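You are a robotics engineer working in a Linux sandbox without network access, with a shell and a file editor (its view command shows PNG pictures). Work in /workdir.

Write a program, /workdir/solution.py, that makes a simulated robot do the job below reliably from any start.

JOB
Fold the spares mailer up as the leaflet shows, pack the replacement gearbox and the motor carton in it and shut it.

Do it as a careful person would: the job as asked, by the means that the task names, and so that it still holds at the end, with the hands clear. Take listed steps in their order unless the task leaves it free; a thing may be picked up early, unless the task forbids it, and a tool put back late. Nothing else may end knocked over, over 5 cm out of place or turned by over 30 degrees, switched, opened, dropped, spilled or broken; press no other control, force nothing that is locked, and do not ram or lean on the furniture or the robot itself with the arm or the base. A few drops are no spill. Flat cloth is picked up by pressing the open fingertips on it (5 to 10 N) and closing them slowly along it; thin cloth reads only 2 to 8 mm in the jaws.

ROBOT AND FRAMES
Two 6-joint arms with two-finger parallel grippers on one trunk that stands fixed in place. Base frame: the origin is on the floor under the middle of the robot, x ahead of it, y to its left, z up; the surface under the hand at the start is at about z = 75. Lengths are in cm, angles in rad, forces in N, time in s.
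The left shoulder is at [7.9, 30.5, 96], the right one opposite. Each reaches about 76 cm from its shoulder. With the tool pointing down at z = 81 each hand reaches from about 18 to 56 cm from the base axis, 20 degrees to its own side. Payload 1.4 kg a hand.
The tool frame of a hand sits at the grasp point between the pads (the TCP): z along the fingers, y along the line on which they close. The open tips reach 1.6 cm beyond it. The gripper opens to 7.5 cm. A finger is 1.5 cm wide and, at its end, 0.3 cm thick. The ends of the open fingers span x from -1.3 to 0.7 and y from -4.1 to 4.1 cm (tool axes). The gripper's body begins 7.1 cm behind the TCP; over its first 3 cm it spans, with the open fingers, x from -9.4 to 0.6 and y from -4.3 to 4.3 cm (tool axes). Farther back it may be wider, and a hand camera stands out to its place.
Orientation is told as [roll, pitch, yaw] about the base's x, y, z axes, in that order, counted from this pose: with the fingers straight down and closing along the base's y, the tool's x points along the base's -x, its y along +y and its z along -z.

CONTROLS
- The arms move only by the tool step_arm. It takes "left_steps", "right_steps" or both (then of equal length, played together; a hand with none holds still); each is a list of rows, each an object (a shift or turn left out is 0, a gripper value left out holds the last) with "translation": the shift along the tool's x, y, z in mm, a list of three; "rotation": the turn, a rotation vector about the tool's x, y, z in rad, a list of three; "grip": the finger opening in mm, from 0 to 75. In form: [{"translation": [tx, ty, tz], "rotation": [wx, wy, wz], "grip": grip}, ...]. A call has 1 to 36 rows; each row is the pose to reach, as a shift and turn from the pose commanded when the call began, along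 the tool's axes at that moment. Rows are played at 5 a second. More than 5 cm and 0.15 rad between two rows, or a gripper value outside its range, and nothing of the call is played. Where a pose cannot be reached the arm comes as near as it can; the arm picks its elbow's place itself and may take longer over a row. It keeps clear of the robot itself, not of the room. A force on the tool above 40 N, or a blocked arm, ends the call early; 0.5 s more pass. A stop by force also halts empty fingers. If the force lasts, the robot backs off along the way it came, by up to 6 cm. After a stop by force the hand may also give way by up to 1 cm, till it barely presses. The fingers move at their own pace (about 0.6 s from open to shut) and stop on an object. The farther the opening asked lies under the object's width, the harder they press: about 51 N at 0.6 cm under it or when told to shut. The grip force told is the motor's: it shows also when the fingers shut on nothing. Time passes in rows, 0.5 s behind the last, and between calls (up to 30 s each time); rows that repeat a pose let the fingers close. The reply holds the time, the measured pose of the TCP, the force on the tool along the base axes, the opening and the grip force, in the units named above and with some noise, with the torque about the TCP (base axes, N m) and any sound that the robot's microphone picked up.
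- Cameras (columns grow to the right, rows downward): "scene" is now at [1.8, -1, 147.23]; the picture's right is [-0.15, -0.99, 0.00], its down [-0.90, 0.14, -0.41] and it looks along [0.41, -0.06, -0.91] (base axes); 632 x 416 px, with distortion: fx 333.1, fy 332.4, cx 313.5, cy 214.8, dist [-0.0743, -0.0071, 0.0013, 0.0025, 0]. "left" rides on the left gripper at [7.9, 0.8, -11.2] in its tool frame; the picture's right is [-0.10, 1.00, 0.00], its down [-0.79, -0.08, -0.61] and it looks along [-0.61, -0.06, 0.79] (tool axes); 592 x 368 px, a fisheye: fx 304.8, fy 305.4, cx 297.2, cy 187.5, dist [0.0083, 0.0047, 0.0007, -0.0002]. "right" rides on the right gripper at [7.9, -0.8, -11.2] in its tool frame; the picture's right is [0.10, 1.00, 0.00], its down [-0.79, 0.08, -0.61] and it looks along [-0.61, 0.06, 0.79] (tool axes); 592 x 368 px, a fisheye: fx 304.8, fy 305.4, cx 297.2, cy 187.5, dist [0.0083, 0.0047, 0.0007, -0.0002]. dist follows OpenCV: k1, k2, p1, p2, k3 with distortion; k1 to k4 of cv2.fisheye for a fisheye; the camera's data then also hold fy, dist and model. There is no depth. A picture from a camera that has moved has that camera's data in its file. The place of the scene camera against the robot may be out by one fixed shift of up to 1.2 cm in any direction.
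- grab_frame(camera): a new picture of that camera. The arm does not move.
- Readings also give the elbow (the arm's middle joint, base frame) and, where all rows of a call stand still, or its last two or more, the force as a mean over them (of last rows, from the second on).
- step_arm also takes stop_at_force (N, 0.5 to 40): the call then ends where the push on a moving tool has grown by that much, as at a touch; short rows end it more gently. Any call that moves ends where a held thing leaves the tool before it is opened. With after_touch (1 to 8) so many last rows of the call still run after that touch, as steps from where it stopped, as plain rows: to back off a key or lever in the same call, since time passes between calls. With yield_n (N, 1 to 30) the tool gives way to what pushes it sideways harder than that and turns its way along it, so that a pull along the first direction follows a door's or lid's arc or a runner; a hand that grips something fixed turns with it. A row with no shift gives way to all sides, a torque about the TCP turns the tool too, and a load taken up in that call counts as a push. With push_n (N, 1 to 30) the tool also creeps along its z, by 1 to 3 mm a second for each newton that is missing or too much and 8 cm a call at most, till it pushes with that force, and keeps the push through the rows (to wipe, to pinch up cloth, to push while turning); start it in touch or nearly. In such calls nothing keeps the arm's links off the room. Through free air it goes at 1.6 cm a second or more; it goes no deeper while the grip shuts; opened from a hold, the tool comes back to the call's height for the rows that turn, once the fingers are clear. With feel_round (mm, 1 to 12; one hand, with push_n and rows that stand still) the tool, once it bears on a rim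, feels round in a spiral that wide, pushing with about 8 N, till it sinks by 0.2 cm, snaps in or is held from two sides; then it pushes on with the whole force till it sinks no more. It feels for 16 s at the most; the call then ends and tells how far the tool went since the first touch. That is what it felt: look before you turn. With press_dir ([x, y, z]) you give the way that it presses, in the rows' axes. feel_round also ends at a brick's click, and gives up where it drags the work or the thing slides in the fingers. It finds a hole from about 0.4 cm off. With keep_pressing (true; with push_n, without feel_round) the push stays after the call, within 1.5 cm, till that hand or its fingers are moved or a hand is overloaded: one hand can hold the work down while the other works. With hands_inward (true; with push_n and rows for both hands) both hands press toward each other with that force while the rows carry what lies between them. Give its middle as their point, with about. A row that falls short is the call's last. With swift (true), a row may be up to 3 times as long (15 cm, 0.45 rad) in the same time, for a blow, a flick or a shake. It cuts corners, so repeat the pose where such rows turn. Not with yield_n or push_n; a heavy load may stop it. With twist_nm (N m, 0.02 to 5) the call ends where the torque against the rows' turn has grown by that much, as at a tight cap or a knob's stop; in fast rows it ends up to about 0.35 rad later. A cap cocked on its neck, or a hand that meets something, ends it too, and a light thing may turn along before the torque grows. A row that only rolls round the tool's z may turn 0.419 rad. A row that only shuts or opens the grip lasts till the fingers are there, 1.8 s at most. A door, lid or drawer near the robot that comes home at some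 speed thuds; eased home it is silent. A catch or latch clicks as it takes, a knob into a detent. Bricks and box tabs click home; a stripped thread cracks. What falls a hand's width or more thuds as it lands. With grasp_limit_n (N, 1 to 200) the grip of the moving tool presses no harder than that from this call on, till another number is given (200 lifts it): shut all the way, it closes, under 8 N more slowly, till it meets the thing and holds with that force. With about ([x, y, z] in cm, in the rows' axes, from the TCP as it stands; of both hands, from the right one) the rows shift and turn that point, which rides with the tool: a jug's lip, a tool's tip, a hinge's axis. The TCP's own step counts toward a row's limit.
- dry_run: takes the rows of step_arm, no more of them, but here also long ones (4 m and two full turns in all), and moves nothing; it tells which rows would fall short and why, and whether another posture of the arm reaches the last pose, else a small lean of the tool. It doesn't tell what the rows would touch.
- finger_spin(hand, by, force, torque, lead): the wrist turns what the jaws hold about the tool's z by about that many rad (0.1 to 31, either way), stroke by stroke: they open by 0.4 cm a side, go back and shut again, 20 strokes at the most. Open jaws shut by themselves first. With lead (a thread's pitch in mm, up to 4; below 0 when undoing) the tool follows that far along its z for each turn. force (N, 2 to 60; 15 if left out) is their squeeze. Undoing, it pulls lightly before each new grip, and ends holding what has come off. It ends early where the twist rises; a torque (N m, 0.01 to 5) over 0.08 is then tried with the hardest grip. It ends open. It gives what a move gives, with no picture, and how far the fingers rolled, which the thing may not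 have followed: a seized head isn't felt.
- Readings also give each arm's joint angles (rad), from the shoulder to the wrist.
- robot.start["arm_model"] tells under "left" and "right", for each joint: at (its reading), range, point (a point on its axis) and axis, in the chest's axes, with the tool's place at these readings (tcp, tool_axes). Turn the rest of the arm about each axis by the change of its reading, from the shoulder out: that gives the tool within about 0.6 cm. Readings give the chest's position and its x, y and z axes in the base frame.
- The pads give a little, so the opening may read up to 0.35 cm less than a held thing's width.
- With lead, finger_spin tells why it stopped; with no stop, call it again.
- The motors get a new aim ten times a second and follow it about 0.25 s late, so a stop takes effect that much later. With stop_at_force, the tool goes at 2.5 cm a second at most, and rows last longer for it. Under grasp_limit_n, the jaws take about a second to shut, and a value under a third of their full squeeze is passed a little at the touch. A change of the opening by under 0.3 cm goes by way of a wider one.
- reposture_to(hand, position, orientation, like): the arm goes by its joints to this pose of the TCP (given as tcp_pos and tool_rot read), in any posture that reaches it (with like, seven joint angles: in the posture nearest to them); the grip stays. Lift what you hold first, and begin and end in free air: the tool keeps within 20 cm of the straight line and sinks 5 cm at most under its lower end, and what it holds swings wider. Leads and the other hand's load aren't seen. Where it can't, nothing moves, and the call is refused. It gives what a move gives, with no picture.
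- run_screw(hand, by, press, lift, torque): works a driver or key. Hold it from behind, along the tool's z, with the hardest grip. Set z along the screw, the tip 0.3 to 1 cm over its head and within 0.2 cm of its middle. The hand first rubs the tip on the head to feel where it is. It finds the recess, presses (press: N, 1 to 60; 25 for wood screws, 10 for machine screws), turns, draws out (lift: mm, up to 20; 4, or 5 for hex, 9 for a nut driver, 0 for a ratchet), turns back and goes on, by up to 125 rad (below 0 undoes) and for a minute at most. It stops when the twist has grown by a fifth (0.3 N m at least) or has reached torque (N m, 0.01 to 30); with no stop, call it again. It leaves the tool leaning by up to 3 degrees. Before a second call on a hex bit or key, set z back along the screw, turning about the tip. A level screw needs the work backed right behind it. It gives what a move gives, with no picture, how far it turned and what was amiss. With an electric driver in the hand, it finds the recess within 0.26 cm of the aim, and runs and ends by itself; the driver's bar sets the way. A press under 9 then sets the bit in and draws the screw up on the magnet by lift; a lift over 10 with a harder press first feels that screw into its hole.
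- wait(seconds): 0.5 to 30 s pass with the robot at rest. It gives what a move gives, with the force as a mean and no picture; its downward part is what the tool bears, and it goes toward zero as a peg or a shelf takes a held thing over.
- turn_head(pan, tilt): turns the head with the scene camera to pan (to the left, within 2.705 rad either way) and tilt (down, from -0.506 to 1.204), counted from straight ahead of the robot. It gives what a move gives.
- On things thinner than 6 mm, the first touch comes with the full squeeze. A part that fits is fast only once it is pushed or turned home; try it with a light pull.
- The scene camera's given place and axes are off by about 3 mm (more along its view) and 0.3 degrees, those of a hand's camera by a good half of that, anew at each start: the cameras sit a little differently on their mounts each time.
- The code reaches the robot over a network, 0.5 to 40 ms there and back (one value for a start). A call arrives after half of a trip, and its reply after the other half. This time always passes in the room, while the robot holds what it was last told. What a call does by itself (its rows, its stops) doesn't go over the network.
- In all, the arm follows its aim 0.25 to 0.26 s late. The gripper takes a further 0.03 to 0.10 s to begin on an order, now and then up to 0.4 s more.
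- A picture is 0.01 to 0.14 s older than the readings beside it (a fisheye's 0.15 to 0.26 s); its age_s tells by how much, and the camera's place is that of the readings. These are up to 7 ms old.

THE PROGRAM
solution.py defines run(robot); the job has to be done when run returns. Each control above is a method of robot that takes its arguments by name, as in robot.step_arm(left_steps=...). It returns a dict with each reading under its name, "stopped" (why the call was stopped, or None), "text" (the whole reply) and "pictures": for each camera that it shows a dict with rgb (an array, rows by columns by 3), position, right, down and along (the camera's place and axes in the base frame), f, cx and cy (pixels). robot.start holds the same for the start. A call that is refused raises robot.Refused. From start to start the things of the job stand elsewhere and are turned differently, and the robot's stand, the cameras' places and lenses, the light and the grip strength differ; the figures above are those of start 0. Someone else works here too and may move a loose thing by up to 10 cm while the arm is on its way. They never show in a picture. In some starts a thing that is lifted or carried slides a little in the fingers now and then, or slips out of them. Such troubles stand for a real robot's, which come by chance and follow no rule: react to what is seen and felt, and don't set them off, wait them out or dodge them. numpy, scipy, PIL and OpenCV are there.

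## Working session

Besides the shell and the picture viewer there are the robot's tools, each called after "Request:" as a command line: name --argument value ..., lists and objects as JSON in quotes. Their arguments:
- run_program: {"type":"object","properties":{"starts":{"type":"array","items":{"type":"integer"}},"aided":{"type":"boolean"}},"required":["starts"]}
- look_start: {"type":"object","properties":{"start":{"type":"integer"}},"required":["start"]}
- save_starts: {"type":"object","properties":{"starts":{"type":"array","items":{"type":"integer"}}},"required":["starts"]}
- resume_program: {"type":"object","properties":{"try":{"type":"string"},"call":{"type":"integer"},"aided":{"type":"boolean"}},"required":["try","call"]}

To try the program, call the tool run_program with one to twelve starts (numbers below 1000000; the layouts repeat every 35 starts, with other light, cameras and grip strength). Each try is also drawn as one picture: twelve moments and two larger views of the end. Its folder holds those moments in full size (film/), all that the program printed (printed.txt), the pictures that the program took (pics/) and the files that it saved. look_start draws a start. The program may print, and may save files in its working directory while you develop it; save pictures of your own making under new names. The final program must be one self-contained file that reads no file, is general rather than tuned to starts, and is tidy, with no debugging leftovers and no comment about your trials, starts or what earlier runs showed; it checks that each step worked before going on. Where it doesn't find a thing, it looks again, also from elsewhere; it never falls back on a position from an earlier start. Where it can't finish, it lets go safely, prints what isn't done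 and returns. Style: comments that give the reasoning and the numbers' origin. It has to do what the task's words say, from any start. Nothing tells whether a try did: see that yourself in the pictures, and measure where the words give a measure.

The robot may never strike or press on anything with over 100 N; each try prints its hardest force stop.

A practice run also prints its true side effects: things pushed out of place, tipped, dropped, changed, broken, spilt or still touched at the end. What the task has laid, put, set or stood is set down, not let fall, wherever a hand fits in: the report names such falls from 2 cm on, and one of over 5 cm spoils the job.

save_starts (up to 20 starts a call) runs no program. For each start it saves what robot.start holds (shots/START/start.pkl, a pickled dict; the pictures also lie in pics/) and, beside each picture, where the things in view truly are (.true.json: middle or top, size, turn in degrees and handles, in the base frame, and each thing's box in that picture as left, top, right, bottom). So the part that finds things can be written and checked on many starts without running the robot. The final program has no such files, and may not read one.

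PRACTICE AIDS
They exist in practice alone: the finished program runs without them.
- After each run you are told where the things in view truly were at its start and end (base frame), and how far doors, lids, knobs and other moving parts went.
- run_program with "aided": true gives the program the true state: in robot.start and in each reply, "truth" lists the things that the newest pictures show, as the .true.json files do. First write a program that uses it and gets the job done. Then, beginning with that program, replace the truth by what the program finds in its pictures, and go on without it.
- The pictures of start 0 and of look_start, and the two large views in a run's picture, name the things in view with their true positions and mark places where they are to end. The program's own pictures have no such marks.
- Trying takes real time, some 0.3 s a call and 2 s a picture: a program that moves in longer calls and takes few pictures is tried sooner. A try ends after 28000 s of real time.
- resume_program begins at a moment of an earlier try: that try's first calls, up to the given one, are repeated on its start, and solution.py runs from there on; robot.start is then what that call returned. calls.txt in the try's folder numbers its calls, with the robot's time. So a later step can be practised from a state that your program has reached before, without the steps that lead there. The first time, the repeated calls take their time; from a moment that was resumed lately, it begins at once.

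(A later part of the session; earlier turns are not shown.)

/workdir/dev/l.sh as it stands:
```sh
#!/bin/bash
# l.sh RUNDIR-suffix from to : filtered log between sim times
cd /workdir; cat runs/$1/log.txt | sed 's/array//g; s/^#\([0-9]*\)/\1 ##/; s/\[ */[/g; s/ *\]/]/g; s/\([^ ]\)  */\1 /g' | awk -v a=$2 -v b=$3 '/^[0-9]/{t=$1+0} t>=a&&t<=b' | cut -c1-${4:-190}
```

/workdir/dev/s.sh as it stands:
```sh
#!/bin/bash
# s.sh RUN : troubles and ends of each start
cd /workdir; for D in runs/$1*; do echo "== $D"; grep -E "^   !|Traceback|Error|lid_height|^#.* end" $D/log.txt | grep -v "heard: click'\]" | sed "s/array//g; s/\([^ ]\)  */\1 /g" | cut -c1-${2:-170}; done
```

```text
truly, at the start (base frame, cm): spares mailer middle [25.4, -14.8, 75.1], turned -113.0 degrees; replacement gearbox middle [22.0, 15.8, 76.0], turned 65.0 degrees; spares mailer inside top [25.8, -15.0, 75.3], turned -113.0 degrees; motor carton middle [30.3, -37.8, 76.0], turned -33.0 degrees; spares mailer right back ear middle [28.1, -27.4, 75.1], turned to 0.0 degrees (shut 90.0, open 0.0); spares mailer left front ear middle [22.7, -2.2, 75.1], turned to -0.0 degrees (shut 90.0, open 0.0); spares mailer left outer wall middle [30.1, -4.0, 75.1], turned to -0.0 degrees (shut 90.0, open 0.0); spares mailer left wall top middle [31.4, -1.0, 75.1], turned to -0.0 degrees (shut 90.0, open 0.0); spares mailer right outer wall middle [20.8, -25.7, 75.1], turned to -0.0 degrees (shut 90.0, open 0.0); spares mailer right wall top middle [19.5, -28.7, 75.1], turned to -0.0 degrees (shut 90.0, open 0.0); spares mailer left inner wall middle [32.6, 2.0, 75.1], turned to -0.0 degrees (shut 90.0, open 0.0); spares mailer right inner wall middle [18.2, -31.6, 75.1], turned to -0.0 degrees (shut 90.0, open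 0.0); spares mailer right lid wing middle [35.4, -29.8, 75.1], turned to 0.0 degrees (shut 90.0, open 0.0); spares mailer left back ear middle [36.4, -8.1, 75.1], turned to 0.0 degrees (shut 90.0, open 0.0); spares mailer front wall middle [18.5, -11.8, 75.1], turned to 0.0 degrees (shut 90.0, open 0.0); spares mailer back wall middle [32.4, -17.8, 75.1], turned to -0.0 degrees (shut 90.0, open 0.0)
truly, at the end (base frame, cm): spares mailer middle [40.6, -0.1, 75.1], turned -175.0 degrees; replacement gearbox middle [41.2, -3.3, 76.3], turned -175.0 degrees; spares mailer inside top [40.7, -0.5, 75.3], turned -175.0 degrees; spares mailer right back ear middle [32.4, -3.4, 78.0], turned to 89.4 degrees (shut 90.0, open 0.0); spares mailer front wall middle [40.3, 4.5, 78.1], turned to 91.2 degrees (shut 90.0, open 0.0); spares mailer right wall top middle [32.1, -0.8, 81.1], turned to 80.1 degrees (shut 90.0, open 0.0); spares mailer tuck flap middle [40.3, 4.2, 78.0], turned to 85.9 degrees (shut 90.0, open 0.0); spares mailer back wall middle [41.0, -4.8, 78.1], turned to 89.4 degrees (shut 90.0, open 0.0); spares mailer right lid wing middle [33.1, -1.1, 78.7], turned to 94.3 degrees (shut 90.0, open 0.0); spares mailer right outer wall middle [31.8, -0.8, 78.1], turned to 89.6 degrees (shut 90.0, open 0.0); spares mailer right inner wall middle [32.5, -0.8, 78.3], turned to 99.1 degrees (shut 90.0, open 0.0); spares mailer lid middle [40.6, -0.3, 80.8], turned to 93.5 degrees (shut 90.0, open 0.0)
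truly, parts that move: spares mailer right back ear turns from 90 (shut) to 0 (open) degrees: 0 at the start, -15 to 152.8 on the way, 89.4 at the end; spares mailer left front ear turns from 90 (shut) to 0 (open) degrees: -0 at the start, -24.9 to 152.9 on the way, 89.3 at the end; spares mailer left outer wall turns from 90 (shut) to 0 (open) degrees: -0 at the start, -0 to 90.5 on the way, 89.6 at the end; spares mailer left wall top turns from 90 (shut) to 0 (open) degrees: -0 at the start, -0 to 83.3 on the way, 79 at the end; spares mailer right outer wall turns from 90 (shut) to 0 (open) degrees: -0 at the start, -0 to 90.5 on the way, 89.6 at the end; spares mailer right wall top turns from 90 (shut) to 0 (open) degrees: -0 at the start, -0 to 97.8 on the way, 80.1 at the end; spares mailer left inner wall turns from 90 (shut) to 0 (open) degrees: -0 at the start, -0 to 109.8 on the way, 100.2 at the end; spares mailer right inner wall turns from 90 (shut) to 0 (open) degrees: -0 at the start, -0 to 101.9 on the way, 99.1 at the end
The mailer is folded, packed and shut.

start 36: the program ran to its end; ended at 612 s after 331 calls; force stops 0; side effects: none; picture: runs/055_start36/film.png
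truly, at the start (base frame, cm): spares mailer middle [46.6, 8.8, 75.1], turned -93.0 degrees; replacement gearbox middle [57.3, 32.6, 76.0], turned 154.0 degrees; spares mailer inside top [47.0, 8.7, 75.3], turned -93.0 degrees; motor carton middle [53.3, -35.0, 76.0], turned 53.0 degrees; spares mailer left front ear middle [39.8, 19.7, 75.1], turned to -0.0 degrees (shut 90.0, open 0.0); spares mailer front wall middle [39.0, 9.2, 75.1], turned to 0.0 degrees (shut 90.0, open 0.0); spares mailer left outer wall middle [47.3, 20.5, 75.1], turned to -0.0 degrees (shut 90.0, open 0.0); spares mailer right front ear middle [38.6, -1.3, 75.1], turned to -0.0 degrees (shut 90.0, open 0.0); spares mailer left wall top middle [47.4, 23.8, 75.1], turned to -0.0 degrees (shut 90.0, open 0.0); spares mailer left inner wall middle [47.6, 27.0, 75.1], turned to -0.0 degrees (shut 90.0, open 0.0); spares mailer right outer wall middle [45.9, -3.0, 75.1], turned to -0.0 degrees (shut 90.0, open 0.0); spares mailer left back ear middle [54.6, 18.8, 75.1], turned to 0.0 degrees (shut 90.0, open 0.0); spares mailer back wall middle [54.2, 8.3, 75.1], turned to -0.0 degrees (shut 90.0, open 0.0); spares mailer right wall top middle [45.8, -6.3, 75.1], turned to -0.0 degrees (shut 90.0, open 0.0); spares mailer right back ear middle [53.5, -2.1, 75.1], turned to 0.0 degrees (shut 90.0, open 0.0); spares mailer right inner wall middle [45.6, -9.5, 75.1], turned to -0.0 degrees (shut 90.0, open 0.0)
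truly, at the end (base frame, cm): spares mailer middle [41.3, 1.9, 75.1], turned -177.0 degrees; replacement gearbox middle [42.0, -1.2, 76.3], turned 3.0 degrees; spares mailer inside top [41.3, 1.5, 75.3], turned -177.0 degrees; motor carton middle [41.0, 3.0, 76.3], turned 0.0 degrees; spares mailer front wall middle [41.1, 6.6, 78.1], turned to 89.1 degrees (shut 90.0, open 0.0); spares mailer right front ear middle [32.7, 4.2, 78.0], turned to 89.4 degrees (shut 90.0, open 0.0); spares mailer tuck flap middle [41.1, 6.3, 78.0], turned to 87.9 degrees (shut 90.0, open 0.0); spares mailer right wall top middle [32.8, 1.5, 81.1], turned to 81.1 degrees (shut 90.0, open 0.0); spares mailer right back ear middle [32.9, -1.1, 77.9], turned to 89.4 degrees (shut 90.0, open 0.0); spares mailer back wall middle [41.5, -2.7, 78.1], turned to 91.3 degrees (shut 90.0, open 0.0); spares mailer right lid wing middle [34.0, 1.4, 78.7], turned to 98.7 degrees (shut 90.0, open 0.0); spares mailer right inner wall middle [33.2, 1.5, 78.3], turned to 98.1 degrees (shut 90.0, open 0.0); spares mailer lid middle [41.3, 1.9, 80.8], turned to 91.7 degrees (shut 90.0, open 0.0); spares mailer right outer wall middle [32.5, 1.5, 78.1], turned to 89.6 degrees (shut 90.0, open 0.0)
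truly, parts that move: spares mailer left front ear turns from 90 (shut) to 0 (open) degrees: -0 at the start, -13.1 to 156.4 on the way, 89.3 at the end; spares mailer front wall turns from 90 (shut) to 0 (open) degrees: 0 at the start, 0 to 142.8 on the way, 89.1 at the end; spares mailer left outer wall turns from 90 (shut) to 0 (open) degrees: -0 at the start, -0 to 90.6 on the way, 89.6 at the end; spares mailer right front ear turns from 90 (shut) to 0 (open) degrees: -0 at the start, -13.1 to 142.1 on the way, 89.4 at the end; spares mailer left wall top turns from 90 (shut) to 0 (open) degrees: -0 at the start, -0 to 90.7 on the way, 80.9 at the end; spares mailer left inner wall turns from 90 (shut) to 0 (open) degrees: -0 at the start, -0 to 110.5 on the way, 98.3 at the end; spares mailer right outer wall turns from 90 (shut) to 0 (open) degrees: -0 at the start, -0.9 to 90.4 on the way, 89.6 at the end; spares mailer left back ear turns from 90 (shut) to 0 (open) degrees: 0 at the start, -11.3 to 151.7 on the way, 89.4 at the end
The mailer is folded, packed and shut.

start 37: the program ran to its end; ended at 498 s after 356 calls; force stops 2, the hardest at 40 N; side effects: none; picture: runs/055_start37/film.png
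truly, at the start (base frame, cm): spares mailer middle [46.0, -7.8, 75.1], turned -12.0 degrees; replacement gearbox middle [43.7, 30.2, 76.0], turned -153.0 degrees; spares mailer inside top [46.1, -7.4, 75.3], turned -12.0 degrees; motor carton middle [50.8, -25.0, 76.0], turned 167.0 degrees; spares mailer left lid wing middle [39.4, 8.9, 75.1], turned to 0.0 degrees (shut 90.0, open 0.0); spares mailer left back ear middle [37.2, 1.6, 75.1], turned to 0.0 degrees (shut 90.0, open 0.0); spares mailer left inner wall middle [28.1, -4.2, 75.1], turned to -0.0 degrees (shut 90.0, open 0.0); spares mailer left wall top middle [31.2, -4.8, 75.1], turned to -0.0 degrees (shut 90.0, open 0.0); spares mailer left outer wall middle [34.4, -5.4, 75.1], turned to -0.0 degrees (shut 90.0, open 0.0); spares mailer lid middle [49.0, 6.9, 75.1], turned to -0.0 degrees (shut 90.0, open 0.0); spares mailer tuck flap middle [50.4, 13.9, 75.1], turned to -0.0 degrees (shut 90.0, open 0.0); spares mailer back wall middle [47.5, -0.3, 75.1], turned to -0.0 degrees (shut 90.0, open 0.0); spares mailer left front ear middle [34.2, -13.0, 75.1], turned to -0.0 degrees (shut 90.0, open 0.0); spares mailer right lid wing middle [58.6, 4.9, 75.1], turned to 0.0 degrees (shut 90.0, open 0.0); spares mailer right back ear middle [57.8, -2.6, 75.1], turned to 0.0 degrees (shut 90.0, open 0.0); spares mailer front wall middle [44.5, -15.2, 75.1], turned to 0.0 degrees (shut 90.0, open 0.0)
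truly, at the end (base frame, cm): spares mailer middle [42.5, -0.2, 75.1], turned -88.0 degrees; replacement gearbox middle [42.8, 43.6, 76.0], turned -180.0 degrees; spares mailer inside top [42.9, -0.1, 75.3], turned -88.0 degrees; motor carton middle [54.6, -26.2, 76.0], turned 178.0 degrees; spares mailer right wall top middle [42.8, -8.7, 81.1], turned to 80.1 degrees (shut 90.0, open 0.0); spares mailer right lid wing middle [47.2, -7.3, 85.7], turned to 99.5 degrees (shut 90.0, open 0.0); spares mailer left wall top middle [42.2, 8.4, 81.1], turned to 79.7 degrees (shut 90.0, open 0.0); spares mailer right front ear middle [40.1, -8.8, 78.0], turned to 89.3 degrees (shut 90.0, open 0.0); spares mailer left lid wing middle [46.6, 7.5, 85.7], turned to 96.0 degrees (shut 90.0, open 0.0); spares mailer right outer wall middle [42.9, -9.0, 78.1], turned to 89.5 degrees (shut 90.0, open 0.0); spares mailer right inner wall middle [42.8, -8.3, 78.3], turned to 99.1 degrees (shut 90.0, open 0.0); spares mailer left outer wall middle [42.1, 8.7, 78.1], turned to 89.6 degrees (shut 90.0, open 0.0); spares mailer left inner wall middle [42.2, 8.0, 78.3], turned to 99.5 degrees (shut 90.0, open 0.0); spares mailer left back ear middle [45.3, 8.5, 78.3], turned to 89.6 degrees (shut 90.0, open 0.0); spares mailer tuck flap middle [50.2, 0.2, 92.3], turned to -0.9 degrees (shut 90.0, open 0.0); spares mailer front wall middle [37.7, -0.4, 78.1], turned to 86.8 degrees (shut 90.0, open 0.0)
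truly, parts that move: spares mailer left lid wing turns from 90 (shut) to 0 (open) degrees: 0 at the start, 0 to 162.3 on the way, 96 at the end; spares mailer left back ear turns from 90 (shut) to 0 (open) degrees: 0 at the start, -12.4 to 152.6 on the way, 89.6 at the end; spares mailer left inner wall turns from 90 (shut) to 0 (open) degrees: -0 at the start, -0 to 112.5 on the way, 99.5 at the end; spares mailer left wall top turns from 90 (shut) to 0 (open) degrees: -0 at the start, -0 to 93.9 on the way, 79.7 at the end; spares mailer left outer wall turns from 90 (shut) to 0 (open) degrees: -0 at the start, -0 to 90.5 on the way, 89.6 at the end; spares mailer lid turns from 90 (shut) to 0 (open) degrees: -0 at the start, -6.9 to 36.9 on the way, 0.5 at the end; spares mailer tuck flap turns from 90 (shut) to 0 (open) degrees: -0 at the start, -1.2 to 6.9 on the way, -0.9 at the end; spares mailer back wall turns from 90 (shut) to 0 (open) degrees: -0 at the start, -0.1 to 142.1 on the way, 79.6 at the end
Could not pack the gearbox: the part isn't in the fingers.
Not done either: pack the motor carton, see that the gearbox still lies clear of the wings, fold the tuck flap, lower the lid, shut the lid

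start 40: the program ran to its end; ended at 624 s after 347 calls; force stops 0; side effects: none; picture: runs/055_start40/film.png
truly, at the start (base frame, cm): spares mailer middle [47.5, 0.9, 75.1], turned -53.0 degrees; replacement gearbox middle [46.3, 30.6, 76.0], turned 145.0 degrees; spares mailer inside top [47.8, 1.1, 75.3], turned -53.0 degrees; motor carton middle [49.5, -35.0, 76.0], turned -99.0 degrees; spares mailer left inner wall middle [36.5, 15.5, 75.1], turned to -0.0 degrees (shut 90.0, open 0.0); spares mailer left wall top middle [38.4, 12.9, 75.1], turned to -0.0 degrees (shut 90.0, open 0.0); spares mailer left front ear middle [35.3, 4.8, 75.1], turned to -0.0 degrees (shut 90.0, open 0.0); spares mailer left outer wall middle [40.4, 10.3, 75.1], turned to -0.0 degrees (shut 90.0, open 0.0); spares mailer left back ear middle [47.1, 13.7, 75.1], turned to 0.0 degrees (shut 90.0, open 0.0); spares mailer front wall middle [41.5, -3.7, 75.1], turned to 0.0 degrees (shut 90.0, open 0.0); spares mailer left lid wing middle [53.6, 17.8, 75.1], turned to 0.0 degrees (shut 90.0, open 0.0); spares mailer right front ear middle [47.9, -12.0, 75.1], turned to -0.0 degrees (shut 90.0, open 0.0); spares mailer back wall middle [53.6, 5.5, 75.1], turned to -0.0 degrees (shut 90.0, open 0.0); spares mailer lid middle [59.5, 9.9, 75.1], turned to -0.0 degrees (shut 90.0, open 0.0); spares mailer right outer wall middle [54.6, -8.5, 75.1], turned to -0.0 degrees (shut 90.0, open 0.0); spares mailer right wall top middle [56.6, -11.2, 75.1], turned to -0.0 degrees (shut 90.0, open 0.0)
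truly, at the end (base frame, cm): spares mailer middle [41.1, 2.3, 75.1], turned 178.0 degrees; replacement gearbox middle [41.7, -0.8, 76.3], turned -1.0 degrees; spares mailer inside top [41.1, 1.9, 75.3], turned 178.0 degrees; spares mailer right wall top middle [32.6, 2.6, 81.1], turned to 78.4 degrees (shut 90.0, open 0.0); spares mailer front wall middle [41.3, 6.9, 78.1], turned to 91.2 degrees (shut 90.0, open 0.0); spares mailer tuck flap middle [41.3, 6.6, 78.0], turned to 85.8 degrees (shut 90.0, open 0.0); spares mailer right inner wall middle [33.0, 2.6, 78.3], turned to 100.7 degrees (shut 90.0, open 0.0); spares mailer right outer wall middle [32.3, 2.6, 78.1], turned to 89.6 degrees (shut 90.0, open 0.0); spares mailer right lid wing middle [33.6, 2.2, 78.7], turned to 95.3 degrees (shut 90.0, open 0.0); spares mailer lid middle [41.1, 2.1, 80.8], turned to 93.6 degrees (shut 90.0, open 0.0); spares mailer right back ear middle [32.5, 0.0, 78.0], turned to 89.4 degrees (shut 90.0, open 0.0); spares mailer back wall middle [41.0, -2.3, 78.1], turned to 89.4 degrees (shut 90.0, open 0.0)
truly, parts that move: spares mailer left inner wall turns from 90 (shut) to 0 (open) degrees: -0 at the start, -0 to 110.5 on the way, 100.4 at the end; spares mailer left wall top turns from 90 (shut) to 0 (open) degrees: -0 at the start, -0 to 95.2 on the way, 78.8 at the end; spares mailer left front ear turns from 90 (shut) to 0 (open) degrees: -0 at the start, -22.1 to 144.8 on the way, 89.3 at the end; spares mailer left outer wall turns from 90 (shut) to 0 (open) degrees: -0 at the start, -0.9 to 90.5 on the way, 89.6 at the end; spares mailer left back ear turns from 90 (shut) to 0 (open) degrees: 0 at the start, -16.8 to 151 on the way, 89.4 at the end; spares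 mailer front wall turns from 90 (shut) to 0 (open) degrees: 0 at the start, 0 to 146.2 on the way, 91.2 at the end; spares mailer left lid wing turns from 90 (shut) to 0 (open) degrees: 0 at the start, 0 to 163.6 on the way, 96.4 at the end; spares mailer right front ear turns from 90 (shut) to 0 (open) degrees: -0 at the start, -22.1 to 153.4 on the way, 89.3 at the end
The mailer is folded, packed and shut.

start 41: the program ran to its end; ended at 613 s after 339 calls; force stops 0; side effects: none; picture: runs/055_start41/film.png
truly, at the start (base frame, cm): spares mailer middle [47.6, -5.0, 75.1], turned -65.0 degrees; replacement gearbox middle [59.5, 19.9, 76.0], turned -18.0 degrees; spares mailer inside top [47.9, -4.8, 75.3], turned -65.0 degrees; motor carton middle [41.7, -31.9, 76.0], turned -96.0 degrees; spares mailer right front ear middle [45.4, -17.7, 75.1], turned to -0.0 degrees (shut 90.0, open 0.0); spares mailer front wall middle [40.7, -8.3, 75.1], turned to 0.0 degrees (shut 90.0, open 0.0); spares mailer right outer wall middle [52.6, -15.7, 75.1], turned to -0.0 degrees (shut 90.0, open 0.0); spares mailer right wall top middle [54.1, -18.6, 75.1], turned to -0.0 degrees (shut 90.0, open 0.0); spares mailer right inner wall middle [55.4, -21.5, 75.1], turned to -0.0 degrees (shut 90.0, open 0.0); spares mailer left front ear middle [36.3, 1.3, 75.1], turned to -0.0 degrees (shut 90.0, open 0.0); spares mailer right back ear middle [58.8, -11.3, 75.1], turned to 0.0 degrees (shut 90.0, open 0.0); spares mailer left outer wall middle [42.5, 5.7, 75.1], turned to -0.0 degrees (shut 90.0, open 0.0); spares mailer back wall middle [54.4, -1.7, 75.1], turned to -0.0 degrees (shut 90.0, open 0.0); spares mailer left wall top middle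 [41.1, 8.6, 75.1], turned to -0.0 degrees (shut 90.0, open 0.0); spares mailer left back ear middle [49.8, 7.7, 75.1], turned to 0.0 degrees (shut 90.0, open 0.0); spares mailer left inner wall middle [39.7, 11.5, 75.1], turned to -0.0 degrees (shut 90.0, open 0.0)
truly, at the end (base frame, cm): spares mailer middle [41.4, 1.1, 75.1], turned -179.0 degrees; replacement gearbox middle [41.9, -1.5, 76.3], turned -174.0 degrees; spares mailer inside top [41.4, 0.7, 75.3], turned -179.0 degrees; spares mailer front wall middle [41.4, 5.6, 78.1], turned to 91.1 degrees (shut 90.0, open 0.0); spares mailer right wall top middle [32.9, 0.9, 81.1], turned to 79.7 degrees (shut 90.0, open 0.0); spares mailer tuck flap middle [41.4, 5.3, 78.0], turned to 85.9 degrees (shut 90.0, open 0.0); spares mailer right inner wall middle [33.3, 0.9, 78.3], turned to 99.5 degrees (shut 90.0, open 0.0); spares mailer right outer wall middle [32.6, 0.9, 78.1], turned to 89.6 degrees (shut 90.0, open 0.0); spares mailer right lid wing middle [34.0, 0.6, 78.7], turned to 96.3 degrees (shut 90.0, open 0.0); spares mailer lid middle [41.4, 0.8, 80.8], turned to 93.5 degrees (shut 90.0, open 0.0); spares mailer right back ear middle [33.0, -1.7, 78.0], turned to 89.4 degrees (shut 90.0, open 0.0); spares mailer back wall middle [41.5, -3.6, 78.1], turned to 89.4 degrees (shut 90.0, open 0.0)
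truly, parts that move: spares mailer right front ear turns from 90 (shut) to 0 (open) degrees: -0 at the start, -22.6 to 148 on the way, 89.4 at the end; spares mailer front wall turns from 90 (shut) to 0 (open) degrees: 0 at the start, 0 to 146.3 on the way, 91.1 at the end; spares mailer right outer wall turns from 90 (shut) to 0 (open) degrees: -0 at the start, -0 to 90.4 on the way, 89.6 at the end; spares mailer right wall top turns from 90 (shut) to 0 (open) degrees: -0 at the start, -0 to 85.9 on the way, 79.7 at the end; spares mailer right inner wall turns from 90 (shut) to 0 (open) degrees: -0 at the start, -0 to 110.6 on the way, 99.5 at the end; spares mailer left front ear turns from 90 (shut) to 0 (open) degrees: -0 at the start, -22.6 to 153.8 on the way, 89.3 at the end; spares mailer right back ear turns from 90 (shut) to 0 (open) degrees: 0 at the start, -13.5 to 133.7 on the way, 89.4 at the end; spares mailer left outer wall turns from 90 (shut) to 0 (open) degrees: -0 at the start, -0 to 90.5 on the way, 89.6 at the end
The mailer is folded, packed and shut.

start 43: the program ran to its end; ended at 615 s after 352 calls; force stops 0; side effects: none; picture: runs/055_start43/film.png
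truly, at the start (base frame, cm): spares mailer middle [44.3, -7.6, 75.1], turned 18.0 degrees; replacement gearbox middle [36.2, 24.4, 76.0], turned -156.0 degrees; spares mailer inside top [44.2, -7.2, 75.3], turned 18.0 degrees; motor carton middle [26.4, -35.1, 76.0], turned -43.0 degrees; spares mailer left lid wing middle [30.3, 3.5, 75.1], turned to 0.0 degrees (shut 90.0, open 0.0); spares mailer left front ear middle [36.7, -18.0, 75.1], turned to -0.0 degrees (shut 90.0, open 0.0); spares mailer left wall top middle [30.0, -12.4, 75.1], turned to -0.0 degrees (shut 90.0, open 0.0); spares mailer left outer wall middle [33.2, -11.3, 75.1], turned to -0.0 degrees (shut 90.0, open 0.0); spares mailer left back ear middle [32.0, -3.9, 75.1], turned to 0.0 degrees (shut 90.0, open 0.0); spares mailer left inner wall middle [27.0, -13.4, 75.1], turned to -0.0 degrees (shut 90.0, open 0.0); spares mailer lid middle [39.6, 6.7, 75.1], turned to -0.0 degrees (shut 90.0, open 0.0); spares mailer tuck flap middle [37.4, 13.4, 75.1], turned to -0.0 degrees (shut 90.0, open 0.0); spares mailer front wall middle [46.7, -14.8, 75.1], turned to 0.0 degrees (shut 90.0, open 0.0); spares mailer back wall middle [41.9, -0.4, 75.1], turned to -0.0 degrees (shut 90.0, open 0.0); spares mailer right lid wing middle [48.9, 9.7, 75.1], turned to 0.0 degrees (shut 90.0, open 0.0); spares mailer right front ear middle [56.7, -11.4, 75.1], turned to -0.0 degrees (shut 90.0, open 0.0)
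truly, at the end (base frame, cm): spares mailer middle [41.4, 1.3, 75.1], turned -180.0 degrees; replacement gearbox middle [41.5, -1.7, 76.3], turned 2.0 degrees; spares mailer inside top [41.4, 0.9, 75.3], turned -180.0 degrees; spares mailer right wall top middle [32.8, 1.2, 81.1], turned to 78.4 degrees (shut 90.0, open 0.0); spares mailer front wall middle [41.3, 5.8, 78.1], turned to 91.3 degrees (shut 90.0, open 0.0); spares mailer tuck flap middle [41.3, 5.5, 78.0], turned to 85.7 degrees (shut 90.0, open 0.0); spares mailer right inner wall middle [33.2, 1.2, 78.3], turned to 100.7 degrees (shut 90.0, open 0.0); spares mailer right outer wall middle [32.5, 1.2, 78.1], turned to 89.6 degrees (shut 90.0, open 0.0); spares mailer right lid wing middle [34.0, 0.8, 78.7], turned to 98.3 degrees (shut 90.0, open 0.0); spares mailer lid middle [41.4, 1.0, 80.8], turned to 93.6 degrees (shut 90.0, open 0.0); spares mailer right back ear middle [32.9, -1.5, 78.0], turned to 89.4 degrees (shut 90.0, open 0.0); spares mailer back wall middle [41.4, -3.4, 78.1], turned to 89.3 degrees (shut 90.0, open 0.0)
truly, parts that move: spares mailer left lid wing turns from 90 (shut) to 0 (open) degrees: 0 at the start, 0 to 154 on the way, 89.8 at the end; spares mailer left front ear turns from 90 (shut) to 0 (open) degrees: -0 at the start, -16.8 to 150.9 on the way, 89.3 at the end; spares mailer left wall top turns from 90 (shut) to 0 (open) degrees: -0 at the start, -0 to 95.1 on the way, 79.1 at the end; spares mailer left outer wall turns from 90 (shut) to 0 (open) degrees: -0 at the start, -0 to 90.5 on the way, 89.6 at the end; spares mailer left back ear turns from 90 (shut) to 0 (open) degrees: 0 at the start, -16.4 to 143 on the way, 89.4 at the end; spares mailer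 left inner wall turns from 90 (shut) to 0 (open) degrees: -0 at the start, -0 to 110.3 on the way, 100.1 at the end; spares mailer lid turns from 90 (shut) to 0 (open) degrees: -0 at the start, -9.1 to 103 on the way, 93.6 at the end; spares mailer tuck flap turns from 90 (shut) to 0 (open) degrees: -0 at the start, -1.4 to 116.3 on the way, 85.7 at the end
The mailer is folded, packed and shut.

start 44: the program ran to its end; ended at 613 s after 337 calls; force stops 0; side effects: none; picture: runs/055_start44/film.png
truly, at the start (base frame, cm): spares mailer middle [42.8, -5.8, 75.1], turned -8.0 degrees; replacement gearbox middle [40.0, 34.4, 76.0], turned -135.0 degrees; spares mailer inside top [42.9, -5.4, 75.3], turned -8.0 degrees; motor carton middle [39.2, -35.6, 76.0], turned 145.0 degrees; spares mailer left front ear middle [31.3, -11.7, 75.1], turned to -0.0 degrees (shut 90.0, open 0.0); spares mailer front wall middle [41.7, -13.3, 75.1], turned to 0.0 degrees (shut 90.0, open 0.0); spares mailer left lid wing middle [35.2, 10.5, 75.1], turned to 0.0 degrees (shut 90.0, open 0.0); spares mailer left back ear middle [33.5, 3.1, 75.1], turned to 0.0 degrees (shut 90.0, open 0.0); spares mailer left outer wall middle [31.1, -4.1, 75.1], turned to -0.0 degrees (shut 90.0, open 0.0); spares mailer left wall top middle [27.9, -3.6, 75.1], turned to -0.0 degrees (shut 90.0, open 0.0); spares mailer lid middle [44.9, 9.1, 75.1], turned to -0.0 degrees (shut 90.0, open 0.0); spares mailer right front ear middle [52.1, -14.7, 75.1], turned to -0.0 degrees (shut 90.0, open 0.0); spares mailer tuck flap middle [46.0, 16.1, 75.1], turned to -0.0 degrees (shut 90.0, open 0.0); spares mailer left inner wall middle [24.7, -3.2, 75.1], turned to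 -0.0 degrees (shut 90.0, open 0.0); spares mailer back wall middle [43.9, 1.7, 75.1], turned to -0.0 degrees (shut 90.0, open 0.0); spares mailer right outer wall middle [54.5, -7.5, 75.1], turned to -0.0 degrees (shut 90.0, open 0.0)
truly, at the end (base frame, cm): spares mailer middle [41.4, 1.0, 75.1], turned -172.0 degrees; replacement gearbox middle [41.7, -2.1, 76.3], turned 7.0 degrees; spares mailer front wall middle [40.8, 5.6, 78.1], turned to 91.3 degrees (shut 90.0, open 0.0); spares mailer tuck flap middle [40.8, 5.3, 78.0], turned to 85.8 degrees (shut 90.0, open 0.0); spares mailer right back ear middle [33.3, -2.8, 78.0], turned to 89.4 degrees (shut 90.0, open 0.0); spares mailer right wall top middle [33.0, -0.1, 81.1], turned to 79.1 degrees (shut 90.0, open 0.0); spares mailer back wall middle [42.0, -3.6, 78.1], turned to 89.3 degrees (shut 90.0, open 0.0); spares mailer right lid wing middle [34.2, -0.3, 78.7], turned to 99.7 degrees (shut 90.0, open 0.0); spares mailer lid middle [41.4, 0.8, 80.8], turned to 93.6 degrees (shut 90.0, open 0.0); spares mailer right inner wall middle [33.3, -0.1, 78.3], turned to 100.1 degrees (shut 90.0, open 0.0); spares mailer right outer wall middle [32.6, -0.2, 78.1], turned to 89.6 degrees (shut 90.0, open 0.0)
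truly, parts that move: spares mailer left front ear turns from 90 (shut) to 0 (open) degrees: -0 at the start, -14.1 to 148.4 on the way, 89.4 at the end; spares mailer front wall turns from 90 (shut) to 0 (open) degrees: 0 at the start, 0 to 143.3 on the way, 91.3 at the end; spares mailer left lid wing turns from 90 (shut) to 0 (open) degrees: 0 at the start, 0 to 162.4 on the way, 96.7 at the end; spares mailer left back ear turns from 90 (shut) to 0 (open) degrees: 0 at the start, -11.7 to 134.2 on the way, 89.4 at the end; spares mailer left outer wall turns from 90 (shut) to 0 (open) degrees: -0 at the start, -0 to 90.4 on the way, 89.6 at the end; spares mailer left wall top turns from 90 (shut) to 0 (open) degrees: -0 at the start, -0 to 90.1 on the way, 79.7 at the end; spares mailer lid turns from 90 (shut) to 0 (open) degrees: -0 at the start, -5.3 to 98.5 on the way, 93.6 at the end; spares mailer right front ear turns from 90 (shut) to 0 (open) degrees: -0 at the start, -14.1 to 145.3 on the way, 89.4 at the end
The mailer is folded, packed and shut.

start 46: the program ran to its end; ended at 577 s after 318 calls; force stops 0; side effects: none; picture: runs/055_start46/film.png
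truly, at the start (base frame, cm): spares mailer middle [47.4, -5.8, 75.1], turned -139.0 degrees; replacement gearbox middle [49.4, 38.7, 76.0], turned 166.0 degrees; spares mailer inside top [47.6, -6.1, 75.3], turned -139.0 degrees; motor carton middle [61.3, -41.2, 76.0], turned 12.0 degrees; spares mailer front wall middle [42.5, 0.0, 75.1], turned to 0.0 degrees (shut 90.0, open 0.0); spares mailer right front ear middle [34.6, -7.0, 75.1], turned to -0.0 degrees (shut 90.0, open 0.0); spares mailer left front ear middle [50.5, 6.7, 75.1], turned to -0.0 degrees (shut 90.0, open 0.0); spares mailer right outer wall middle [38.4, -13.4, 75.1], turned to -0.0 degrees (shut 90.0, open 0.0); spares mailer left outer wall middle [56.3, 1.9, 75.1], turned to -0.0 degrees (shut 90.0, open 0.0); spares mailer right wall top middle [35.9, -15.6, 75.1], turned to -0.0 degrees (shut 90.0, open 0.0); spares mailer left wall top middle [58.8, 4.1, 75.1], turned to -0.0 degrees (shut 90.0, open 0.0); spares mailer right inner wall middle [33.5, -17.7, 75.1], turned to -0.0 degrees (shut 90.0, open 0.0); spares mailer left inner wall middle [61.3, 6.1, 75.1], turned to -0.0 degrees (shut 90.0, open 0.0); spares mailer back wall middle [52.3, -11.5, 75.1], turned to -0.0 degrees (shut 90.0, open 0.0); spares mailer right back ear middle [44.3, -18.3, 75.1], turned to 0.0 degrees (shut 90.0, open 0.0); spares mailer left back ear middle [60.2, -4.6, 75.1], turned to 0.0 degrees (shut 90.0, open 0.0)
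truly, at the end (base frame, cm): spares mailer middle [41.2, 2.4, 75.1], turned -177.0 degrees; replacement gearbox middle [41.6, -0.8, 76.3], turned 2.0 degrees; spares mailer inside top [41.2, 2.0, 75.3], turned -177.0 degrees; spares mailer front wall middle [40.9, 7.0, 78.1], turned to 91.3 degrees (shut 90.0, open 0.0); spares mailer right front ear middle [32.5, 4.4, 77.9], turned to 89.4 degrees (shut 90.0, open 0.0); spares mailer right wall top middle [32.7, 1.9, 81.1], turned to 78.2 degrees (shut 90.0, open 0.0); spares mailer tuck flap middle [41.0, 6.4, 78.0], turned to 79.7 degrees (shut 90.0, open 0.0); spares mailer right back ear middle [32.9, -1.1, 78.1], turned to 89.4 degrees (shut 90.0, open 0.0); spares mailer right inner wall middle [33.1, 1.9, 78.3], turned to 101.0 degrees (shut 90.0, open 0.0); spares mailer right outer wall middle [32.4, 1.9, 78.1], turned to 89.6 degrees (shut 90.0, open 0.0); spares mailer right lid wing middle [33.7, 1.0, 78.7], turned to 94.8 degrees (shut 90.0, open 0.0); spares mailer lid middle [41.2, 1.6, 80.8], turned to 99.0 degrees (shut 90.0, open 0.0); spares mailer back wall middle [41.5, -2.6, 78.1], turned to 83.9 degrees (shut 90.0, open 0.0); packing box middle [3.0, 63.0, 79.0], turned 3.0 degrees
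truly, parts that move: spares mailer front wall turns from 90 (shut) to 0 (open) degrees: 0 at the start, 0 to 144.2 on the way, 91.3 at the end; spares mailer right front ear turns from 90 (shut) to 0 (open) degrees: -0 at the start, -17 to 155.2 on the way, 89.4 at the end; spares mailer left front ear turns from 90 (shut) to 0 (open) degrees: -0 at the start, -17 to 151.1 on the way, 89.4 at the end; spares mailer right outer wall turns from 90 (shut) to 0 (open) degrees: -0 at the start, -1.1 to 90.5 on the way, 89.6 at the end; spares mailer left outer wall turns from 90 (shut) to 0 (open) degrees: -0 at the start, -0 to 90.4 on the way, 89.7 at the end; spares mailer right wall top turns from 90 (shut) to 0 (open) degrees: -0 at the start, -0 to 96.8 on the way, 78.2 at the end; spares mailer left wall top turns from 90 (shut) to 0 (open) degrees: -0 at the start, -0 to 82.5 on the way, 77.4 at the end; spares mailer right inner wall turns from 90 (shut) to 0 (open) degrees: -0 at the start, -0 to 111.5 on the way, 101 at the end
The mailer is folded, packed and shut.

start 50: the program ran to its end; ended at 515 s after 373 calls; force stops 0; side effects: none; picture: runs/055_start50/film.png
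truly, at the start (base frame, cm): spares mailer middle [48.0, -2.7, 75.1], turned 146.0 degrees; replacement gearbox middle [40.0, 35.8, 76.0], turned 109.0 degrees; spares mailer inside top [47.8, -3.0, 75.3], turned 146.0 degrees; motor carton middle [38.9, -39.8, 76.0], turned -100.0 degrees; spares mailer right inner wall middle [32.9, 7.5, 75.1], turned to -0.0 degrees (shut 90.0, open 0.0); spares mailer right wall top middle [35.5, 5.8, 75.1], turned to -0.0 degrees (shut 90.0, open 0.0); spares mailer right lid wing middle [31.5, -9.6, 75.1], turned to 0.0 degrees (shut 90.0, open 0.0); spares mailer right outer wall middle [38.2, 3.9, 75.1], turned to -0.0 degrees (shut 90.0, open 0.0); spares mailer tuck flap middle [35.6, -21.0, 75.1], turned to -0.0 degrees (shut 90.0, open 0.0); spares mailer right back ear middle [35.1, -3.0, 75.1], turned to 0.0 degrees (shut 90.0, open 0.0); spares mailer lid middle [39.6, -15.2, 75.1], turned to -0.0 degrees (shut 90.0, open 0.0); spares mailer right front ear middle [43.5, 9.4, 75.1], turned to -0.0 degrees (shut 90.0, open 0.0); spares mailer back wall middle [43.7, -9.0, 75.1], turned to -0.0 degrees (shut 90.0, open 0.0); spares mailer left lid wing middle [47.7, -20.6, 75.1], turned to 0.0 degrees (shut 90.0, open 0.0); spares mailer left back ear middle [52.5, -14.8, 75.1], turned to 0.0 degrees (shut 90.0, open 0.0); spares mailer front wall middle [52.2, 3.6, 75.1], turned to 0.0 degrees (shut 90.0, open 0.0)
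truly, at the end (base frame, cm): spares mailer middle [42.2, 0.3, 75.1], turned -91.0 degrees; replacement gearbox middle [40.3, 43.0, 76.0], turned 180.0 degrees; spares mailer inside top [42.6, 0.3, 75.3], turned -91.0 degrees; motor carton middle [37.6, -44.5, 76.0], turned 0.0 degrees; spares mailer left wall top middle [42.4, 8.8, 81.1], turned to 80.2 degrees (shut 90.0, open 0.0); spares mailer left lid wing middle [46.9, 7.7, 85.8], turned to 96.0 degrees (shut 90.0, open 0.0); spares mailer right wall top middle [42.1, -8.3, 81.1], turned to 80.2 degrees (shut 90.0, open 0.0); spares mailer right lid wing middle [46.7, -7.3, 85.8], turned to 94.5 degrees (shut 90.0, open 0.0); spares mailer left outer wall middle [42.4, 9.1, 78.1], turned to 89.5 degrees (shut 90.0, open 0.0); spares mailer left inner wall middle [42.4, 8.4, 78.3], turned to 99.0 degrees (shut 90.0, open 0.0); spares mailer right outer wall middle [42.1, -8.6, 78.1], turned to 89.5 degrees (shut 90.0, open 0.0); spares mailer right inner wall middle [42.1, -7.9, 78.3], turned to 99.0 degrees (shut 90.0, open 0.0); spares mailer left back ear middle [45.5, 8.7, 78.3], turned to 89.5 degrees (shut 90.0, open 0.0); spares mailer tuck flap middle [50.4, 0.1, 92.2], turned to -0.8 degrees (shut 90.0, open 0.0); spares mailer front wall middle [37.5, 0.3, 78.1], turned to 87.3 degrees (shut 90.0, open 0.0); spares mailer lid middle [48.9, 0.2, 85.4], turned to -2.0 degrees (shut 90.0, open 0.0)
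truly, parts that move: spares mailer right inner wall turns from 90 (shut) to 0 (open) degrees: -0 at the start, -0 to 110.5 on the way, 99 at the end; spares mailer right wall top turns from 90 (shut) to 0 (open) degrees: -0 at the start, -0 to 96 on the way, 80.2 at the end; spares mailer right lid wing turns from 90 (shut) to 0 (open) degrees: 0 at the start, 0 to 158.8 on the way, 94.5 at the end; spares mailer right outer wall turns from 90 (shut) to 0 (open) degrees: -0 at the start, -0 to 90.4 on the way, 89.5 at the end; spares mailer tuck flap turns from 90 (shut) to 0 (open) degrees: -0 at the start, -1.1 to 7 on the way, -0.8 at the end; spares mailer right back ear turns from 90 (shut) to 0 (open) degrees: 0 at the start, -14.5 to 151.5 on the way, 89.6 at the end; spares mailer lid turns from 90 (shut) to 0 (open) degrees: -0 at the start, -10.9 to 38.9 on the way, -2 at the end; spares mailer right front ear turns from 90 (shut) to 0 (open) degrees: -0 at the start, -17.8 to 149.5 on the way, 89.4 at the end
Could not pack the gearbox: the part isn't in the fingers.
Not done either: pack the motor carton, see that the gearbox still lies clear of the wings, fold the tuck flap, lower the lid, shut the lid
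```

```bash
cd /workdir; sed -i "s/| grep -v \"heard: click'\\\\]\"/| grep -v \"heard: click'\\\\]\\\\|row [0-9] (.* hand): the held thing left\"/" dev/s.sh; cat dev/s.sh | tail -1 | cut -c1-250; dev/s.sh 055 200 | uniq | grep -v "^#"; dev/l.sh 055_start37 0 45 150 | grep -v calibrate; dev/l.sh 055_start37 440 458 150; echo;  dev/l.sh 055_start50 455 475 150
```

```text
cd /workdir; for D in runs/$1*; do echo "== $D"; grep -E "^   !|Traceback|Error|lid_height|^#.* end" $D/log.txt | grep -v "heard: click'\]\|row [0-9] (.* hand): the held thing left" | sed "s/array//g; s/\([^ ]\)  */\1 /g" | cut -c1-${2:-170}; done
== runs/055_start10
   lid_height 5.9
== runs/055_start12
   ! 250.5 call 164 ['stopped in row 10 (left hand): the held thing left the tool; the commanded pose is now the measured one']
   lid_height 5.8
== runs/055_start18
   ! 119.0 call 88 ["left hand out of reach, approached as far as the arm can: row 15 (row 15: the arm would meet the robot's body; short by 0.6 cm and 0.035 rad)"]
   ! FAILED pack+46 the gearbox doesn't lie right in the box
   lid_height 5.7
== runs/055_start23
   ! FAILED pack+46 the gearbox doesn't lie right in the box
   lid_height 5.8
== runs/055_start36
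   lid_height 5.7
== runs/055_start37
   ! 434.5 call 277 ['stopped in row 5 (left hand): the force on the tool passed its limit at 40 N (the readings are from after the stop); the commanded pose is now the measured one']
   ! FAILED carry+5 the part isn't in the fingers
   ! 485.0 call 346 ['stopped in row 5 (left hand): the force on the tool passed its limit at 40 N (the readings are from after the stop); the commanded pose is now the measured one']
   ! FAILED carry+5 the part isn't in the fingers
   ! FAILED insist+11 the part isn't in the fingers
== runs/055_start40
   lid_height 5.8
== runs/055_start41
   lid_height 5.7
== runs/055_start43
   ! 527.6 call 317 ["left hand out of reach, approached as far as the arm can: row 1 (row 1: the arm can't take that pose from this posture; short by 0.0 cm and 0.052 rad)"]
   lid_height 5.8
== runs/055_start44
   ! FAILED pack+46 the gearbox doesn't lie right in the box
   lid_height 5.9
== runs/055_start46
   lid_height 5.8
== runs/055_start50
   ! FAILED carry+5 the part isn't in the fingers
   ! FAILED insist+11 the part isn't in the fingers
0 ## call 0 survey M[46.0, -7.8, 75.1] -12.0 t0
3 survey+1>park: L[36. 10.9 27.1]F[0 0 0]w0.00 R[36. 11. 27.1]F[0 0 -1]w0.00 | 
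   @ replacement gearbox [43.7, 30.2, 76.0] -153.0 0 
   @ motor carton [50.8, -25.0, 76.0] 167.0 0 
   find_rack [49.8 -55.5]
16 look call 14 pic 8 cost 2 at [46.5 -8.4] 348 err [0.5 -0.6] 0.4 
16 look call 15 pic 9 cost 1 at [46.5 -8.4] 348 err [0.5 -0.6] 0.4 
16 ## call 15 square_up M[46.0, -7.8, 75.1] -12.0 t0
16 look call 16 pic 10 cost 2 at [46.5 -8.4] 348 err [0.5 -0.6] 0.3 
   find gearbox head pic 11 [44.2 30. 24.] ([43.7, 30.2, 76.0], -153.0)
   find motor carton head pic 12 [51.2 -25.8 165.] ([50.8, -25.0, 76.0], 167.0)
20 pick+9: L[35.5 12.4 8.2]F[0 -1 -2]w6.51 | 
   find gearbox hand pic 13 [45. 30.2 24.] ([43.7, 30.2, 76.0], -153.0)
23 pick+19: L[37.6 9.4 0.7]F[0 -1 -2]w6.51 | 
24 pick+21: L[37.6 9.3 0.7]F[0 -1 -2]w2.51 | 
26 pick+22>carry: L[36.9 10.4 4.]F[0 0 1]w2.51 | 
27 put_down+1>carry: L[49.8 14.2 4.3]F[0 0 0]w2.51 | 
29 put_down+2>carry: L[50.2 12.8 0.8]F[0 -1 -2]w2.51 | 
30 set_aside+12>put_down: L[50.1 12.7 0.8]F[0 -1 -2]w6.01 | 
31 set_aside+12>put_down: L[49.7 14.9 7.]F[0 0 1]w6.01 | 
33 set_aside+13>park: L[40. 26.1 26.8]F[-1 1 2]w0.00 | 
   @ replacement gearbox [42.8, 43.6, 76.0] -180.0 0 
33 look call 29 pic 14 cost 1 at [46.5 -8.4] 348 err [0.5 -0.6] 0.4 
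   find gearbox head pic 15 [22.5 58.2 87.] ([42.8, 43.6, 76.0], -180.0)
   find motor carton head pic 16 [51.2 -25.8 165.] ([50.8, -25.0, 76.0], 167.0)
37 pick+9: R[15.8 -5.1 8.]F[0 0 -1]w6.48 | 
   find motor carton hand pic 17 [51. -25.5 165.] ([50.8, -25.0, 76.0], 167.0)
39 pick+19: R[15.7 -7.7 0.6]F[0 0 -1]w6.48 | 
41 pick+21: R[15.7 -7.8 0.7]F[0 -1 -1]w2.73 | 
42 pick+22>carry: R[15.8 -6.5 4.]F[0 0 1]w2.73 | 
44 put_down+1>carry: R[16.8 -10.4 4.4]F[0 0 0]w2.73 | 
45 put_down+2>carry: R[16.6 -11.7 0.7]F[0 -1 -1]w2.73 | 
441 withdraw+12: L[57.5 16.8 7.]F[0 0 2]w0.00 | 
442 withdraw+13: L[57.4 16.6 22.8]F[0 0 2]w0.00 | 
443 withdraw+13: R[34.6 15.2 26.9]F[0 0 0]w0.00 | 
446 withdraw+14>park: L[37.3 12.6 27.]F[0 0 0]w0.00 R[34.7 15.2 26.9]F[0 0 0]w0.00 | 
446 look call 287 pic 55 cost 1 at [42.9 -0.7] 272 err [0.4 -0.5] 0.0 
   offset gearbox pic 55 None 
   offset gearbox pic 55 None 
   find gearbox head pic 56 [22.5 59.5 90.] ([42.8, 43.6, 76.0], -180.0)
451 pick+9: L[57.5 16.5 8.]F[1 0 -1]w6.54 | 
   find gearbox hand pic 57 None ([42.8, 43.6, 76.0], -180.0)
453 pick+19: L[60.9 18.1 1.8]F[1 1 -4]w6.54 | 
454 pick+21: L[60.8 18.2 0.8]F[0 0 0]w0.00 | 
   ! FAILED carry+5 the part isn't in the fingers
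455 withdraw+3: L[60.8 18.1 0.9]F[0 0 0]w0.00 R[34.7 15.1 26.9]F[0 0 0]w0.00 | 
457 withdraw+12: L[58. 16.8 6.8]F[0 0 1]w0.00 | 
458 withdraw+13: L[58. 16.6 22.9]F[0 0 2]w0.00 | 

457 pick+9: L[47.2 19.7 8.2]F[1 0 -2]w6.46 | 
   find gearbox hand pic 55 None ([40.3, 43.0, 76.0], 180.0)
458 pick+19: L[50.4 21.1 1.4]F[1 0 -4]w6.46 | 
459 pick+21: L[50.3 21.2 1.]F[1 0 -3]w0.00 | 
   ! FAILED carry+5 the part isn't in the fingers
460 withdraw+3: L[50.2 21.2 1.]F[0 0 -1]w0.00 R[37.4 12.2 26.9]F[0 0 0]w0.00 | 
462 withdraw+12: L[47.5 20. 7.2]F[0 0 1]w0.00 | 
463 withdraw+13: L[47.7 19.9 22.9]F[0 0 2]w0.00 | 
464 withdraw+13: R[37.4 12.3 26.9]F[0 0 0]w0.00 | 
468 withdraw+14>park: L[34.7 13.6 27.1]F[0 -1 -1]w0.00 R[37.4 12.2 26.9]F[0 0 1]w0.00 | 
468 look call 304 pic 56 cost 1 at [41.9 1.2] 269 err [-0.3 0.9] -0.1 
   offset gearbox pic 56 None 
   offset gearbox pic 56 None 
   find gearbox head pic 57 [21.5 52. 90.] ([40.3, 43.0, 76.0], 180.0)
472 pick+9: L[47.3 19.7 8.1]F[0 0 -1]w6.52 | 
   find gearbox hand pic 58 None ([40.3, 43.0, 76.0], 180.0)
474 pick+19: L[50.2 21.4 1.4]F[1 0 -3]w6.52 | 
475 pick+21: L[50.3 21.9 1.2]F[1 -1 -4]w0.00 | 
   ! FAILED carry+5 the part isn't in the fingers
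```

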